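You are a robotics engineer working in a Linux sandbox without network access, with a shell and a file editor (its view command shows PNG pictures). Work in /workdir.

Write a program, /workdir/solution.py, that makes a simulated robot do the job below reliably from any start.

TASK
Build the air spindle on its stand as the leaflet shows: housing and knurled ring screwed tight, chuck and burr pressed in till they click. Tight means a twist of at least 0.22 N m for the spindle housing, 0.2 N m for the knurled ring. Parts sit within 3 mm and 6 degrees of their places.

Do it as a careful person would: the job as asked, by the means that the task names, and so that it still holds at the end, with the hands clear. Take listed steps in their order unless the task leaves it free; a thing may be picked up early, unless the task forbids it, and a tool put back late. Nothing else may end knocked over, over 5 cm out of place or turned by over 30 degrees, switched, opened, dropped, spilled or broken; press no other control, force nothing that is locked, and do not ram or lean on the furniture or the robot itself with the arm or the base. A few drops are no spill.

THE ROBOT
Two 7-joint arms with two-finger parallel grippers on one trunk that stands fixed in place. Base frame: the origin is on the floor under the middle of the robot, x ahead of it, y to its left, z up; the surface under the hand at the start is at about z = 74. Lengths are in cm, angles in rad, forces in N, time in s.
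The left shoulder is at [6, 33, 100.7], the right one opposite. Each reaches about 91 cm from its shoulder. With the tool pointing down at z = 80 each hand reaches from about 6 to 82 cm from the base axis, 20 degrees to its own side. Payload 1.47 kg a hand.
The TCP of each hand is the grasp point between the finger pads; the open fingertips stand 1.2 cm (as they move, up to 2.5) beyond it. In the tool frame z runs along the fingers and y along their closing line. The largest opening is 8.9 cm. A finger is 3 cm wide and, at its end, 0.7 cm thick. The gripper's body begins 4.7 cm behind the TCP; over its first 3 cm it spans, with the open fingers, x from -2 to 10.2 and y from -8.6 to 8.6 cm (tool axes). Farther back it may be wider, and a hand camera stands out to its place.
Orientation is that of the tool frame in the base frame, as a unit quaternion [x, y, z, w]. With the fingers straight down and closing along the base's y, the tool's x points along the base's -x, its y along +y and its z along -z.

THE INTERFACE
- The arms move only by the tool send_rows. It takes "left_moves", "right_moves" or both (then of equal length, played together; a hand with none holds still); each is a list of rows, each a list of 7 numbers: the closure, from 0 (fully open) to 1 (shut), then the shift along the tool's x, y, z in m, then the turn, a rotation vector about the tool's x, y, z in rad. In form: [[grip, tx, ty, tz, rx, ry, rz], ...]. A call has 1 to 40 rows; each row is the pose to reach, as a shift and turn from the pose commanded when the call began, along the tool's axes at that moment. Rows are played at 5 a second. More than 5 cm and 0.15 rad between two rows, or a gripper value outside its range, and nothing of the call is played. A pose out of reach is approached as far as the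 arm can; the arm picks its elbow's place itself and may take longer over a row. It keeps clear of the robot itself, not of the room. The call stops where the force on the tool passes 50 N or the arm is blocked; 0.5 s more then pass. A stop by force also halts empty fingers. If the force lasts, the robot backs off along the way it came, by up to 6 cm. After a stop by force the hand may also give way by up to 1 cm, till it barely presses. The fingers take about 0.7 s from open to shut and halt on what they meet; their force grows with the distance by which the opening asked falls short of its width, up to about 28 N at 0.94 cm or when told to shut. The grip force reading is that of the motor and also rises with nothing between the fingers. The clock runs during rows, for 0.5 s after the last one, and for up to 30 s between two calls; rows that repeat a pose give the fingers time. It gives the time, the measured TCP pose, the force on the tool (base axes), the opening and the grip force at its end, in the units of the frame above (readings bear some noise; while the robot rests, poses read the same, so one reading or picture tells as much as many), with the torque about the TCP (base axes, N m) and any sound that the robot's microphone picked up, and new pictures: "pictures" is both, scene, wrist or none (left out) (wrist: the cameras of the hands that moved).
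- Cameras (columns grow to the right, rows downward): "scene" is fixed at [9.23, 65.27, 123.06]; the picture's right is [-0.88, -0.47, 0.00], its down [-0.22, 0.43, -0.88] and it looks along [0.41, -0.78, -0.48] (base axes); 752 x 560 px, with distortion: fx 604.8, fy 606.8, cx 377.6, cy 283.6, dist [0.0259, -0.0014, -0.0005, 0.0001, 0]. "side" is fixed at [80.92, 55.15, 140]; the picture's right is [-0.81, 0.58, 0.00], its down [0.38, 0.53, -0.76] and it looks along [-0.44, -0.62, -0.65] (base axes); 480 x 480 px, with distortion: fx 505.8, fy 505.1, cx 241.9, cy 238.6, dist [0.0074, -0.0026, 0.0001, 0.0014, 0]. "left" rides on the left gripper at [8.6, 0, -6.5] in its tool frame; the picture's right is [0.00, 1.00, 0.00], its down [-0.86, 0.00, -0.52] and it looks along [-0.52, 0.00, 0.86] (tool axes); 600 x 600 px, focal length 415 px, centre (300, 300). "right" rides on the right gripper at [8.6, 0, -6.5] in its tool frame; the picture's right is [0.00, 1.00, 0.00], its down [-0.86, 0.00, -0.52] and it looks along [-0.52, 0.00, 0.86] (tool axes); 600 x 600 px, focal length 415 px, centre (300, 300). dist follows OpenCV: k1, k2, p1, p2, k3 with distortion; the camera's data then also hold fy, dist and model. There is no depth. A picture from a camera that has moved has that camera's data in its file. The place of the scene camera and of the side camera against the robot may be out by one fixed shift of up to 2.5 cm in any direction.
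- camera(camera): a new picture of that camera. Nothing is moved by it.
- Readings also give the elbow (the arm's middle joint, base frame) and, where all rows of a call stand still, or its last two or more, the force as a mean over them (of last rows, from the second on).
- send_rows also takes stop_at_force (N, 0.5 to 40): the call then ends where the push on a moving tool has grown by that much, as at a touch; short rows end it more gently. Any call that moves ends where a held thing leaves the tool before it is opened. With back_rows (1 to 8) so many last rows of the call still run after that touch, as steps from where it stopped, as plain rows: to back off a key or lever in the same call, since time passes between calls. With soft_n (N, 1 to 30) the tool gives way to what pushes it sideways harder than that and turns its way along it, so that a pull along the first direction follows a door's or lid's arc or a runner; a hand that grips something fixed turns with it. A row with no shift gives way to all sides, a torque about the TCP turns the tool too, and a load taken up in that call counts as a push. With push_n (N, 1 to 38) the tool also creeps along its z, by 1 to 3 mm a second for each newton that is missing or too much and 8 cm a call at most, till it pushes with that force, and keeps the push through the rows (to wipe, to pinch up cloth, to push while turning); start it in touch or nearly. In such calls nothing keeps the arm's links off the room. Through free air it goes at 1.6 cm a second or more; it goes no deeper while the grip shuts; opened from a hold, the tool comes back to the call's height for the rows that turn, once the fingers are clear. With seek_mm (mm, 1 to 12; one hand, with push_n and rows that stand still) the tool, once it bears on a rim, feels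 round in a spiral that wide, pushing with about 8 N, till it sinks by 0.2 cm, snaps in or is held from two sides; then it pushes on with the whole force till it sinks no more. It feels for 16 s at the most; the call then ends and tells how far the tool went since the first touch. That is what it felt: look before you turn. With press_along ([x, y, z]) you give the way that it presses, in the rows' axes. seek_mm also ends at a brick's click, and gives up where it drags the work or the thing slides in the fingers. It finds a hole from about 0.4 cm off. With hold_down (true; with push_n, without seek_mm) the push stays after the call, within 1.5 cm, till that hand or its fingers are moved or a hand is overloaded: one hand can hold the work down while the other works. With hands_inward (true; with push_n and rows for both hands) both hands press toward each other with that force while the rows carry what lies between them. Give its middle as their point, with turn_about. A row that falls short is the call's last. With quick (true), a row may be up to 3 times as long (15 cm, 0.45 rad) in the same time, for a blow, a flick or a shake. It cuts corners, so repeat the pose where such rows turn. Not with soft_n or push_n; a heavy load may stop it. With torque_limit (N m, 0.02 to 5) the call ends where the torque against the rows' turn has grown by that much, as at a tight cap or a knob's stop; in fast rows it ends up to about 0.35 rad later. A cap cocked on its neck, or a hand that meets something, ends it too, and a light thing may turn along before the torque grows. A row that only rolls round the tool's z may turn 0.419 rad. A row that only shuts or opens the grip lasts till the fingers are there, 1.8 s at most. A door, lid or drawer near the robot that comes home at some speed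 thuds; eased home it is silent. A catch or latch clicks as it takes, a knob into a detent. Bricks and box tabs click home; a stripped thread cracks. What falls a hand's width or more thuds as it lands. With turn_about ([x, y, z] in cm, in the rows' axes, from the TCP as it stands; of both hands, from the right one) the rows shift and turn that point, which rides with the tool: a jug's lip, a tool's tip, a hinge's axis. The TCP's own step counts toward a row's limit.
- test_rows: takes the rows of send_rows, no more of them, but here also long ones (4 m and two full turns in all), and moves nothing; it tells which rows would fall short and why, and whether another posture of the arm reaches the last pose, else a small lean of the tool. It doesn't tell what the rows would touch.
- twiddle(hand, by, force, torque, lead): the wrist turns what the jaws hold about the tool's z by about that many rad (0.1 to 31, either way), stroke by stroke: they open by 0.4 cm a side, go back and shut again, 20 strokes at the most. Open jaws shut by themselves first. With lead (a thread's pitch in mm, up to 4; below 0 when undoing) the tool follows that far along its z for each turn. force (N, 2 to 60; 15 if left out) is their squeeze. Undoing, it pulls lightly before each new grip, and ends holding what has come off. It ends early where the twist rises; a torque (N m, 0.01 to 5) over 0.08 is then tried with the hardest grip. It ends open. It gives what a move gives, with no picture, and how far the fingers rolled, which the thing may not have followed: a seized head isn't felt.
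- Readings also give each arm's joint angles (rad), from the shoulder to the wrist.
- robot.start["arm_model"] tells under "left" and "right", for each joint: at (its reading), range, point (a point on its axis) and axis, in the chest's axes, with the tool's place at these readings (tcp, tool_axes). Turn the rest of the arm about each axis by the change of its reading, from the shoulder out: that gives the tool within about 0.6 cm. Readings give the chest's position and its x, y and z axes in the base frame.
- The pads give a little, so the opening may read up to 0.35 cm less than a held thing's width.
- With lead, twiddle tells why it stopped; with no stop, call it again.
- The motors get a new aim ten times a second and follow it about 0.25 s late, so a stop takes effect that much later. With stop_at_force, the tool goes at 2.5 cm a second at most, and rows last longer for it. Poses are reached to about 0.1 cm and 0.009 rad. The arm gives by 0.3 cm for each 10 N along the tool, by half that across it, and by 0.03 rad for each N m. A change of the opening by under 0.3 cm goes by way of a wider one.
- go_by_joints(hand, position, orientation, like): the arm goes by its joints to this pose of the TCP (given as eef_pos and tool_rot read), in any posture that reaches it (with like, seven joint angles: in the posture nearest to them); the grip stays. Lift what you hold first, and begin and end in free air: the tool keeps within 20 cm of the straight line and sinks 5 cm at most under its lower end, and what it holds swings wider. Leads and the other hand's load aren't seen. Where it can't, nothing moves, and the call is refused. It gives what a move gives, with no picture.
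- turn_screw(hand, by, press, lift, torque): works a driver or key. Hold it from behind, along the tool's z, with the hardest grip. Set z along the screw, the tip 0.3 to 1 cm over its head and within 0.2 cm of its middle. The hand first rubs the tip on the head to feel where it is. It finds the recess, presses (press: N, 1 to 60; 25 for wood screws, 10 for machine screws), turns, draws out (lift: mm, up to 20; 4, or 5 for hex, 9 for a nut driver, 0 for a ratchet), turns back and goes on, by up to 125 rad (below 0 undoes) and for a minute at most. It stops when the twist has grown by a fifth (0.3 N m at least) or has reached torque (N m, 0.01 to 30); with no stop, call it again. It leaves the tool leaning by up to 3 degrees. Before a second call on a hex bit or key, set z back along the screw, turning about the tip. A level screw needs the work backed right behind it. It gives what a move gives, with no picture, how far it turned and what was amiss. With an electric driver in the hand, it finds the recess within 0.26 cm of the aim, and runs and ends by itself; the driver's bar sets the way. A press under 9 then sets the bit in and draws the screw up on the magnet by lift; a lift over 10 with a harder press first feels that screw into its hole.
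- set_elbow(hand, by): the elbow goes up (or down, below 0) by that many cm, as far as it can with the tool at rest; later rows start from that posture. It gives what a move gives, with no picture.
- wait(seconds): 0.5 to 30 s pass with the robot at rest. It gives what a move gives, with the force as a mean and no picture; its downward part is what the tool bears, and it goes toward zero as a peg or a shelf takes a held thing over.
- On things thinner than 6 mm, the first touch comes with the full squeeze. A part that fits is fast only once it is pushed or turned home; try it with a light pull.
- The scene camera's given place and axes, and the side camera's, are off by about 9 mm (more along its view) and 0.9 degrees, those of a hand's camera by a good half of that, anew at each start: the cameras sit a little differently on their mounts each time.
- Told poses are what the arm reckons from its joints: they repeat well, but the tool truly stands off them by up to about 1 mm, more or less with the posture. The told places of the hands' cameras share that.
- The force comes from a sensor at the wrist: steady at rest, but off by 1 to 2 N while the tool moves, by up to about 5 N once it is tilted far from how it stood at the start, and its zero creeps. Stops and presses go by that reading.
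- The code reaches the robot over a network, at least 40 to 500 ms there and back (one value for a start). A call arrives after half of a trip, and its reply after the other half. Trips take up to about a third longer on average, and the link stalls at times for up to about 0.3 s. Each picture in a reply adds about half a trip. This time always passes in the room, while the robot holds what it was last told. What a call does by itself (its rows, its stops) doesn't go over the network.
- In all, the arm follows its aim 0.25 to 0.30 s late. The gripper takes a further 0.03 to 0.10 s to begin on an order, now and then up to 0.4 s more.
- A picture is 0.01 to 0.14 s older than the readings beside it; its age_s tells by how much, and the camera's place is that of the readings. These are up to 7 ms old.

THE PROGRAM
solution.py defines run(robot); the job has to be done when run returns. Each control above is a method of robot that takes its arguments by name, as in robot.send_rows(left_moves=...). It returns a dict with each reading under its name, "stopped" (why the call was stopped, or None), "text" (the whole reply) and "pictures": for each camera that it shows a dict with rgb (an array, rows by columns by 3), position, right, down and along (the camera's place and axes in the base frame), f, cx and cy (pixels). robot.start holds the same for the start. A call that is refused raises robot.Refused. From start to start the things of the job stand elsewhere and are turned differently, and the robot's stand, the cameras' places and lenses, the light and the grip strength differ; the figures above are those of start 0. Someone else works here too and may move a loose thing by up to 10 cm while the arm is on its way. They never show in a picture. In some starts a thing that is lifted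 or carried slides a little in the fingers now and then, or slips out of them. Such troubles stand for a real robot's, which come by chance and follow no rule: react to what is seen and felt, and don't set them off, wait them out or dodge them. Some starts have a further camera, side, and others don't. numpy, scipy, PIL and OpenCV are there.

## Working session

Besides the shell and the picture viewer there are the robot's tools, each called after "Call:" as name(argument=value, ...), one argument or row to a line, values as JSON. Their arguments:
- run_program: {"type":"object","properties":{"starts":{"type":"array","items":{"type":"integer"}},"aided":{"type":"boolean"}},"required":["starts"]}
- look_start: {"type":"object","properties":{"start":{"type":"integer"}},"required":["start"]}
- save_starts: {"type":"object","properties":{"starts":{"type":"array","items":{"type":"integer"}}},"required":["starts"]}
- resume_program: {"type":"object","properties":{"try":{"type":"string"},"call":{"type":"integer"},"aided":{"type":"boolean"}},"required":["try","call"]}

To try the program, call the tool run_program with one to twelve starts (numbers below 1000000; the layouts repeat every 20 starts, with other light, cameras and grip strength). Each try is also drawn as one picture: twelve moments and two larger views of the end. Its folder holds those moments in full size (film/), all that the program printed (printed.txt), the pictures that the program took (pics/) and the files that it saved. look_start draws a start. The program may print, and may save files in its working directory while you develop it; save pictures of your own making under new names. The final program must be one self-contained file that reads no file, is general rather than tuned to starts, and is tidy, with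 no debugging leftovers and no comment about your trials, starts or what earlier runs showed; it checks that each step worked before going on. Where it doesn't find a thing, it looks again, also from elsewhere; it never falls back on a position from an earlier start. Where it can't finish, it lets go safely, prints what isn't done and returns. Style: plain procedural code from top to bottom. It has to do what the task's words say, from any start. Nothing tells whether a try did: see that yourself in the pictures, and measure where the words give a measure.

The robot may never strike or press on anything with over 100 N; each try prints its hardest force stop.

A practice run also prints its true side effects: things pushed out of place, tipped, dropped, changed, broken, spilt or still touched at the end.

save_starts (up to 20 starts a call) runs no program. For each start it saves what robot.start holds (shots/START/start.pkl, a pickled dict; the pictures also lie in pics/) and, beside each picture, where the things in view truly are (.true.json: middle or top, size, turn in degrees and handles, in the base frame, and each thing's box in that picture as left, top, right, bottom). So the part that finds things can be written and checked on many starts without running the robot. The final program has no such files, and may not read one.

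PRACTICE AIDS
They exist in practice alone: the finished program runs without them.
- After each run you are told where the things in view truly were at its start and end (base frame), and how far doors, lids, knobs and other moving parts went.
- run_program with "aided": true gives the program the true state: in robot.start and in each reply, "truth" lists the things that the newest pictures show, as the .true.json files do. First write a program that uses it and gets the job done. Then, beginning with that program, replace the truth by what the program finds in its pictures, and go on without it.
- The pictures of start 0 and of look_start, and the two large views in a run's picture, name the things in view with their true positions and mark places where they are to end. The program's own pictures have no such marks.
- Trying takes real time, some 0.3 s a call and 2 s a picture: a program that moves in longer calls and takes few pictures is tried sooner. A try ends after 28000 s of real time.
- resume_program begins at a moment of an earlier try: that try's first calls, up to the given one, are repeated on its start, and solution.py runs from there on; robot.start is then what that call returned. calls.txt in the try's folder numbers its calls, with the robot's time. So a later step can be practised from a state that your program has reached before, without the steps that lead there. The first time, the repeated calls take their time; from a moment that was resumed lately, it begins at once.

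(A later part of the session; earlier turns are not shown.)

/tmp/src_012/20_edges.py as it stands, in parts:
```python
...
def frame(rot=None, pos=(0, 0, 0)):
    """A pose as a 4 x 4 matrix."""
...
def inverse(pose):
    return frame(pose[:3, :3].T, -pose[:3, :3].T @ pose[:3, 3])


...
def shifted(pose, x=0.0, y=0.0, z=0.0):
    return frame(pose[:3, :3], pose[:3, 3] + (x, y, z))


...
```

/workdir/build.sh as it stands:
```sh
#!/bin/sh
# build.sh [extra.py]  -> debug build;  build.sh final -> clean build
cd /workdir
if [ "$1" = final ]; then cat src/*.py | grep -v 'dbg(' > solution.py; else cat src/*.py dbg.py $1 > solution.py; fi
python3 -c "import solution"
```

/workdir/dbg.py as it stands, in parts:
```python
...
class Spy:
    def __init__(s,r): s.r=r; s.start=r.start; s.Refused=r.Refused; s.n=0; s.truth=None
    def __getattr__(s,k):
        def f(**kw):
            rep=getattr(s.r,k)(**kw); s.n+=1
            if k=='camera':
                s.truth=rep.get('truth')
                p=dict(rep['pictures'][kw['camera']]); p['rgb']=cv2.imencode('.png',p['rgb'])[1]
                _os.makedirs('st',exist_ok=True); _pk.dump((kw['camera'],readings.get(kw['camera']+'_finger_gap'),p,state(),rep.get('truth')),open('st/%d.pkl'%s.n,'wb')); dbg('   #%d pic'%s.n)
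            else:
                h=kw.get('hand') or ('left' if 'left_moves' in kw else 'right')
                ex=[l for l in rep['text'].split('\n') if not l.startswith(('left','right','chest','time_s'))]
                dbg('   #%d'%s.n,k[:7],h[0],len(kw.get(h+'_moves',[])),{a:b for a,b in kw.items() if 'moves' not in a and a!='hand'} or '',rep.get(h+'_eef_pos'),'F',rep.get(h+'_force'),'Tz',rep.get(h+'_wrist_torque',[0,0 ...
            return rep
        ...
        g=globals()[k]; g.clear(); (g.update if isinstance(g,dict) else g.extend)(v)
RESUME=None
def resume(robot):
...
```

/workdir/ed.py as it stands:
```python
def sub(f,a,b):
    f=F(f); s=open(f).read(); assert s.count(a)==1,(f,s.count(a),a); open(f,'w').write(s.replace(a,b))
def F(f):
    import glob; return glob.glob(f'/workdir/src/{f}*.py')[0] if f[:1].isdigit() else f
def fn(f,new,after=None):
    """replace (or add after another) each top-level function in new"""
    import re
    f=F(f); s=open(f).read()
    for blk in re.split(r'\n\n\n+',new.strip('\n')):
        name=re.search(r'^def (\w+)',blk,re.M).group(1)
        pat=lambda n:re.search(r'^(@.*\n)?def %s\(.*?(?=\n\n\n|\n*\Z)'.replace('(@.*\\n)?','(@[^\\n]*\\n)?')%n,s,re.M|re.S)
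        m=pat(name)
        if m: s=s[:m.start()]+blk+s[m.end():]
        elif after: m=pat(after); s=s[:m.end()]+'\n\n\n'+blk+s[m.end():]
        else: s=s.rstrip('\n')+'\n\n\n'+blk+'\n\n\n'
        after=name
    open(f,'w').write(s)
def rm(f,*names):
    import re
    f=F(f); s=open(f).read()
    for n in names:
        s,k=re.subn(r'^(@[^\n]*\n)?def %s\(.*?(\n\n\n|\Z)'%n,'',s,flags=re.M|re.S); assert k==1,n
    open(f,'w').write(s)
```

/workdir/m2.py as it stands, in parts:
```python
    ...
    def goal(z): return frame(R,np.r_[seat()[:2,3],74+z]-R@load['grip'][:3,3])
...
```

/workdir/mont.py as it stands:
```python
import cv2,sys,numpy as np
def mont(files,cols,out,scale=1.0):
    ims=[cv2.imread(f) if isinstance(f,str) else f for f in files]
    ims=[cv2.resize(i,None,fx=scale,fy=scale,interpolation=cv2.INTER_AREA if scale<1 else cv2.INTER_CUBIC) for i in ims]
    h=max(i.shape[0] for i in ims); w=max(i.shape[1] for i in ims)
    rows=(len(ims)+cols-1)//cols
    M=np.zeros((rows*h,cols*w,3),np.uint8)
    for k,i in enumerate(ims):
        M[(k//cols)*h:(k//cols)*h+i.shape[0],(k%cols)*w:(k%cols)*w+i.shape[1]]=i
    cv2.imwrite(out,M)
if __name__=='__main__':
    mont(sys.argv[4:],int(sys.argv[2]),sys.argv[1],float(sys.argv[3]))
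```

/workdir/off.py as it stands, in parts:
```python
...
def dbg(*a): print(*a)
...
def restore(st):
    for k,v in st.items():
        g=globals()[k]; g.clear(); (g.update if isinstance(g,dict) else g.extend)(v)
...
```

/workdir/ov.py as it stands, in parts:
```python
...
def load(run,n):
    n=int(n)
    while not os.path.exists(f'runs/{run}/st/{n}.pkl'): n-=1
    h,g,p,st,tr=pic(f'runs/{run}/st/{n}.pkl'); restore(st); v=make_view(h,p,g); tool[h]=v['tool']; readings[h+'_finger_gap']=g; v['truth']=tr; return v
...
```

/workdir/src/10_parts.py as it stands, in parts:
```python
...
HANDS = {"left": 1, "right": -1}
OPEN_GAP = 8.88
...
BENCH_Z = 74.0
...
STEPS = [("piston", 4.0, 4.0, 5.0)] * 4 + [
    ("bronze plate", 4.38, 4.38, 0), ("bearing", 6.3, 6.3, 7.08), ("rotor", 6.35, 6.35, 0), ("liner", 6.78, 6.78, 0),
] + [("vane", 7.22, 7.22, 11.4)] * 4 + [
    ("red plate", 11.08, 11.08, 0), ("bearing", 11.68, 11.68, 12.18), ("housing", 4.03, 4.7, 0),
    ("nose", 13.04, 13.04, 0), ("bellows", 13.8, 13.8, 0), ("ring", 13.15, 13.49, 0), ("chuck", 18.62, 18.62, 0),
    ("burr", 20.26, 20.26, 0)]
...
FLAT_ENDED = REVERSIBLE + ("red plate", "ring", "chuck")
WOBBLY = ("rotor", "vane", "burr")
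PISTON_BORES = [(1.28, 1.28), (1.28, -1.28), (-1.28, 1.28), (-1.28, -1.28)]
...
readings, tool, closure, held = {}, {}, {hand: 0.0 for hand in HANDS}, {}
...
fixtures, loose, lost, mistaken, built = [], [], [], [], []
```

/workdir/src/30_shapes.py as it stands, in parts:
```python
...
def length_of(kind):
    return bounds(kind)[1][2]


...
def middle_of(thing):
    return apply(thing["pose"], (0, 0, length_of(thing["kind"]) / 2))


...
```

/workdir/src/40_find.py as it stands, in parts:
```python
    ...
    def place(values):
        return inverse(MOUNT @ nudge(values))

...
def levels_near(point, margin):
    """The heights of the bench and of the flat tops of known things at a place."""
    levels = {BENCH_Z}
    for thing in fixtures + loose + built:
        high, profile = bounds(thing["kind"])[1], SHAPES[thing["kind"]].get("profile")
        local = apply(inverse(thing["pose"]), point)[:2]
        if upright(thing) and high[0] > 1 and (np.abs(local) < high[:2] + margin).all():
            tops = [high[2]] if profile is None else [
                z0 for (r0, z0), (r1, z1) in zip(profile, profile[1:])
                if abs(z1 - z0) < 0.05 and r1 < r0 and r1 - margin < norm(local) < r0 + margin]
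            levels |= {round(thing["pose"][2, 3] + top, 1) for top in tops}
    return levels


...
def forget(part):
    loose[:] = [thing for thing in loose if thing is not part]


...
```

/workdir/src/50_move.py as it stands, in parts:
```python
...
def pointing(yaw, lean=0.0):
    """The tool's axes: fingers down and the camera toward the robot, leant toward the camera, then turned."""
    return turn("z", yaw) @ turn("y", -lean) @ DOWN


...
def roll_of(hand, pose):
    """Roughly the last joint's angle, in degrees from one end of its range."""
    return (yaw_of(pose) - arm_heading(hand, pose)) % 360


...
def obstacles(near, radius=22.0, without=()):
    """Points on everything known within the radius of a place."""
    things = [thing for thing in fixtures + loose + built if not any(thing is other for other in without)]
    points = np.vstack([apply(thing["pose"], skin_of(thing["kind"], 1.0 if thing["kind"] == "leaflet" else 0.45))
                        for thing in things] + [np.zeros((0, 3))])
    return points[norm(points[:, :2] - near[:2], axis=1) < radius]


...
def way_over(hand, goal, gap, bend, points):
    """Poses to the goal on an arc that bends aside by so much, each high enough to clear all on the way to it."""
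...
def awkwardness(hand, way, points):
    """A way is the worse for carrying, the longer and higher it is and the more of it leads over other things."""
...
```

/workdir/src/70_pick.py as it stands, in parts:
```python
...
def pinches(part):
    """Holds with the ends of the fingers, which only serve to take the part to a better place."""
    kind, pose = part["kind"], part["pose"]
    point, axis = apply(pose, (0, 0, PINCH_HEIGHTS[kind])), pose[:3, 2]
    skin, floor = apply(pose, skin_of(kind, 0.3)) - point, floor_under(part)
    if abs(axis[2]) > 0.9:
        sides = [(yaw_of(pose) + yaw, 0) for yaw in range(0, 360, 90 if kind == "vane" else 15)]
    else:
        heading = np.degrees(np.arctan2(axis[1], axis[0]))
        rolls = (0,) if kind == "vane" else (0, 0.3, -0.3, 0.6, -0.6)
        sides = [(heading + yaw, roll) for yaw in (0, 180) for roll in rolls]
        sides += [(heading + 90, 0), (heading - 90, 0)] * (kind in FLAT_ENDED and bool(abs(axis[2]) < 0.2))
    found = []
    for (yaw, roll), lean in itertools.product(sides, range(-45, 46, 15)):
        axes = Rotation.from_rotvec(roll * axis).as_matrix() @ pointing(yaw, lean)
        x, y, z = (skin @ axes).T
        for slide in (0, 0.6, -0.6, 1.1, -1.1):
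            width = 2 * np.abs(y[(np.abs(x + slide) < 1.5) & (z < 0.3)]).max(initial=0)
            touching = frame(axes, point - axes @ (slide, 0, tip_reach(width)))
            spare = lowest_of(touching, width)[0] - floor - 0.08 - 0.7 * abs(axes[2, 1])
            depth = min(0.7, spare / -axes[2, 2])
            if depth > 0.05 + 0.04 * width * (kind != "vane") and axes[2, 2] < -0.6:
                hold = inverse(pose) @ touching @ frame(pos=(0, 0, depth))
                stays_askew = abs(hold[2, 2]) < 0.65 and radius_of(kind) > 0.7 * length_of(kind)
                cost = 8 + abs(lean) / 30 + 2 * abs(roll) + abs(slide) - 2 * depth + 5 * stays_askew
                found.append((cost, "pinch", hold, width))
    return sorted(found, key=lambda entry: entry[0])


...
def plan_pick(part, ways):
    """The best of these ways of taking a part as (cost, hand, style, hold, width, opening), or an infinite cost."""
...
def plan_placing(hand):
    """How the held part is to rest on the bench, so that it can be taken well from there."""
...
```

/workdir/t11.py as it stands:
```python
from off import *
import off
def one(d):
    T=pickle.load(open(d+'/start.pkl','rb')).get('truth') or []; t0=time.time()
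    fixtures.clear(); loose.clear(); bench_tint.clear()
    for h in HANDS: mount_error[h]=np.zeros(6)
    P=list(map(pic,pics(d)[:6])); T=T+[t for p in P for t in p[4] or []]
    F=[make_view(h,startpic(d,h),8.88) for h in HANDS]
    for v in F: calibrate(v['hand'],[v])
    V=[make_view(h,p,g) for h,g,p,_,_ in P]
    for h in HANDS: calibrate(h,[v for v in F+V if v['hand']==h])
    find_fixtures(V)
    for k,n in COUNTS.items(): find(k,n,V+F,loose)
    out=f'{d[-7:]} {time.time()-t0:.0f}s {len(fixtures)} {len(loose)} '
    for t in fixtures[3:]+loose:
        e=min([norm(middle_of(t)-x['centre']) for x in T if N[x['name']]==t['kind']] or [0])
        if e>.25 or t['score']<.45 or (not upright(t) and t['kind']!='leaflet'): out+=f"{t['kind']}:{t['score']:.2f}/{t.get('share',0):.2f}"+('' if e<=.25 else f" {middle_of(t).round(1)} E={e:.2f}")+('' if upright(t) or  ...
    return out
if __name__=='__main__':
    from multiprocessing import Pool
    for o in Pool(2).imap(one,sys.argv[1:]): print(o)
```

```bash
cd /workdir && python3 - <<'E'
from ed import *
sub('10','WOBBLY = ("rotor", "vane", "burr")','WOBBLY = ("rotor", "vane", "nose", "burr")')
sub('70','''            if depth > 0.05 + 0.04 * width * (kind != "vane") and axes[2, 2] < -0.6:''','''            least = -0.2 if kind == "vane" else 0.04 + 0.04 * width * (abs(axis[2]) < 0.9)
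            if depth > least and axes[2, 2] < -0.6:''')
sub('dbg.py','''            rep=getattr(s.r,k)(**kw); s.n+=1
''','''            fake=False
            if STRESS and k=='send_rows' and len(kw)==1 and len(held)==1:
                h=next(iter(held)); rows=kw.get(h+'_moves',[])
                if len(rows)>9 and len(built) not in s.tried:
                    s.tried.add(len(built))
                    if s.rng.random()<STRESS.get(held[h]['kind'],STRESS['*']):
                        i=int(s.rng.integers(3,len(rows)-1)); rows=[list(r) for r in (rows+[rows[-1]]*5)[:i+5]]
                        for r in rows[i:i+2]: r[0]=max(0.0,1-(held[h]['width']+0.5)/OPEN_GAP)
                        kw={h+'_moves':rows}; fake=True; dbg('NOTE test drop row',i)
            rep=getattr(s.r,k)(**kw); s.n+=1
            if fake: rep['stopped']=rep['stopped'] or 'test drop'
''')
sub('dbg.py','s.n=0; s.truth=None','s.n=0; s.truth=None; s.tried=set(); s.rng=np.random.default_rng(int(abs(sum(r.start["left_eef_pos"])*1e4)))')
sub('dbg.py','RESUME=None','RESUME=None; STRESS=None')
E
python3 t19.py 78 30 vane "red plate"; cat > t22.py <<'E'
from off import *
import off
d=sys.argv[1]; restore(pickle.load(open(d,'rb')))
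for h,s in HANDS.items(): tool[h]=frame(pointing(90*s),(32,52*s,98)); readings[h+'_joint angles']=[0]*7
loose.extend(lost); lost.clear()
k=STEPS[len(built)][0]
for part in [t for t in loose if t['kind']==k]:
    t0=time.time(); pl=min(plan_pick(part,holds),plan_pick(part,pinches),key=lambda p:p[0]); print(middle_of(part),pl[:3],pl[4:],(part['pose']@pl[3])[:3].T if len(pl)>1 else '',time.time()-t0)
    c,h,style,hold,w,g=pl; held[h]=dict(kind=k,grip=inverse(hold),width=w,style=style,rest=part['pose']); tool[h]=part['pose']@hold; forget(part)
    readings[h+'_joint angles'][6]=np.radians(roll_of(h,tool[h])-180)*HANDS[h]
    p=plan_placing(h); print(middle_of(p),p['pose'][2,2],time.time()-t0); goal=shifted(p['pose']@hold,z=2); pts=obstacles(goal[:3,3],50)[::2]
    for b in (0,4,-4,8,-8): way=way_over(h,goal,w,b,pts); print(b,awkwardness(h,way,pts),np.array([x[2,3] for x in way]),time.time()-t0)
    held.clear()
E
python3 t22.py $(ls -v runs/012_start3/st/state_* | tail -1); python3 t22.py $(ls -v runs/012_start15/st/state_* | tail -1); timeout 500 python3 t11.py runs/006_start*
```

```text
vane up=1.00 | l pinch 8 w0.3 >1.0 top 0.9s
vane up=0.00 | l pinch 11 w4.0 >0.0 foot | l pinch 11 w4.0 >0.0 foot | l pinch 11 w1.0 >0.0 foot | l pinch 11 w4.0 >0.0 foot | l pinch 11 w1.0 >0.0 foot 4.4s
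vane up=0.00 | l pinch 10 w0.3 >0.0 foot | l pinch 10 w0.3 >0.0 foot | l pinch 10 w4.0 >0.0 foot | l pinch 10 w0.3 >0.0 foot | l pinch 10 w4.0 >0.0 foot 4.0s
red plate up=1.00 | l pinch 9 w5.0 >1.0 top 1.5s
red plate up=-1.00 | l pinch 10 w5.0 >-1.0 foot 1.4s
[ 46.43 -21.83  74.94] (np.float64(10.667318645360359), 'right', 'pinch') (np.float64(0.890000002136361), np.float64(2.290000002136361)) [[  1.     0.     0.  ]
 [  0.    -1.    -0.  ]
 [ -0.    -0.    -1.  ]
 [ 47.53 -21.83  76.75]] 1.9674434661865234
[ 43.51 -12.    74.94] 0.9999999999999999 3.5749928951263428
0 85.17248336686598 [81.51 81.53 81.53 80.16 79.25] 3.5966250896453857
4 37.672898976082045 [80.13 80.13 79.25 79.25 79.25] 3.6110305786132812
-4 121.68605078803716 [82.85 82.92 82.92 81.02 79.25] 3.626570463180542
8 83.08432068245895 [80.13 80.13 79.25 79.25 79.25] 3.6412947177886963
-8 280.76086845809033 [82.89 82.89 82.59 79.77 79.25] 3.6560561656951904
[49.27 -3.7  74.45] (np.float64(12.708753009209252), 'right', 'pinch') (np.float64(0.8900000000000051), np.float64(1.5900000000000052)) [[ 0.9  -0.43  0.  ]
 [-0.43 -0.9  -0.  ]
 [-0.   -0.   -1.  ]
 [48.25 -3.21 76.56]] 0.4468209743499756
[43.51 -9.   74.45] 9.847836414092052e-10 1.3539109230041504
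0 19.558367638540133 [79.06 79.06 79.06 79.06] 1.3689746856689453
4 46.01056305443805 [80.   80.71 80.71 80.46] 1.3811225891113281
-4 62.88690540715724 [79.06 79.06 79.06 79.06] 1.3924846649169922
8 151.47852085076676 [80.66 80.66 80.66 80.66] 1.4021527767181396
-8 147.87479724222487 [81.48 81.48 80.42 79.06] 1.4169633388519287
[77.72 -5.88 75.67] (np.float64(13.978470797927331), 'left', 'pinch') (np.float64(4.937657055426801), np.float64(6.337657055426801)) [[ 0.8  -0.33  0.5 ]
 [-0.38 -0.93  0.  ]
 [ 0.46 -0.19 -0.87]
 [77.43 -5.76 77.45]] 0.13945484161376953
[53.47 -9.   75.67] 0.6637833959870717 1.8228843212127686
0 356.45109189585287 [79.95 80.48 81.93 84.26 85.56 85.96 85.99 86.07 86.07 85.69 85.   81.85 80.27 79.95] 1.8934326171875
4 373.92574128701114 [79.95 81.83 83.21 85.15 85.93 86.07 86.08 86.08 86.08 86.07 85.6  82.58 79.95 79.95] 1.9562671184539795
-4 257.6620841061518 [79.95 79.95 80.57 80.93 81.77 82.12 82.15 82.15 82.01 81.76 81.76 80.93 80.47 79.95] 2.019744634628296
8 335.89082818068215 [79.95 81.13 82.17 82.6  83.59 83.67 83.67 83.67 83.92 83.92 82.93 80.9  79.95 79.95] 2.0878889560699463
-8 226.80251094924023 [79.95 79.95 79.95 79.95 79.95 79.95 79.95 79.95 79.95 79.95 79.95 79.95 79.95 79.95] 2.136214017868042
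_start1 21s 7 20 
start10 21s 7 20 
start15 17s 7 20 
start18 32s 7 20 rotor:0.37/0.69; 
start19 29s 7 20 piston:0.90/0.90 TILT-0.0; 
_start2 37s 7 20 rotor:0.72/0.75 TILT0.0; piston:0.78/0.78 [50.  21.9 74.9] E=0.25; 
_start3 20s 7 20 piston:0.91/0.91 TILT-0.0; burr:0.43/0.79; 
_start4 28s 7 20 housing:0.44/0.62; red plate:0.75/0.75 [ 42.  -23.2  74.6] E=0.30; rotor:0.66/0.67 [29.   8.3 87.4] E=31.96; vane:0.47/0.47 [ 33.3 -20.4  76.7] E=0.29; vane:0.46/0.46 [ 33.3 -24.   76.7] E=0.27; 
_start5 17s 7 20 
_start7 28s 7 20 housing:0.43/0.61; 
_start8 25s 7 20 
_start9 26s 7 20 
```

```bash
cd /workdir && python3 - <<'E'
from ed import *
sub('40','''    """The heights of the bench and of the flat tops of known things at a place."""
    levels = {BENCH_Z}
    for thing in fixtures + loose + built:''','''    """The heights of the bench and of the flat tops of the fixtures, the work and low parts at a place."""
    levels = {BENCH_Z}
    for thing in fixtures + built + [part for part in loose if length_of(part["kind"]) < 3]:''')
E
timeout 500 python3 t11.py runs/006_start{4,18,7,3}; echo 'STRESS={"*":0.3,"piston":0.15,"vane":0.2}' > x_stress.py; ./build.sh x_stress.py
```

```text
_start4 36s 7 20 housing:0.44/0.62; red plate:0.75/0.75 [ 42.  -23.2  74.6] E=0.30; vane:0.47/0.47 [ 33.3 -20.4  76.7] E=0.29; vane:0.46/0.46 [ 33.3 -24.   76.7] E=0.27; 
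start18 30s 7 20 rotor:0.37/0.69; 
_start7 28s 7 20 housing:0.43/0.61; 
_start3 21s 7 20 piston:0.91/0.91 TILT-0.0; burr:0.43/0.79; 
```

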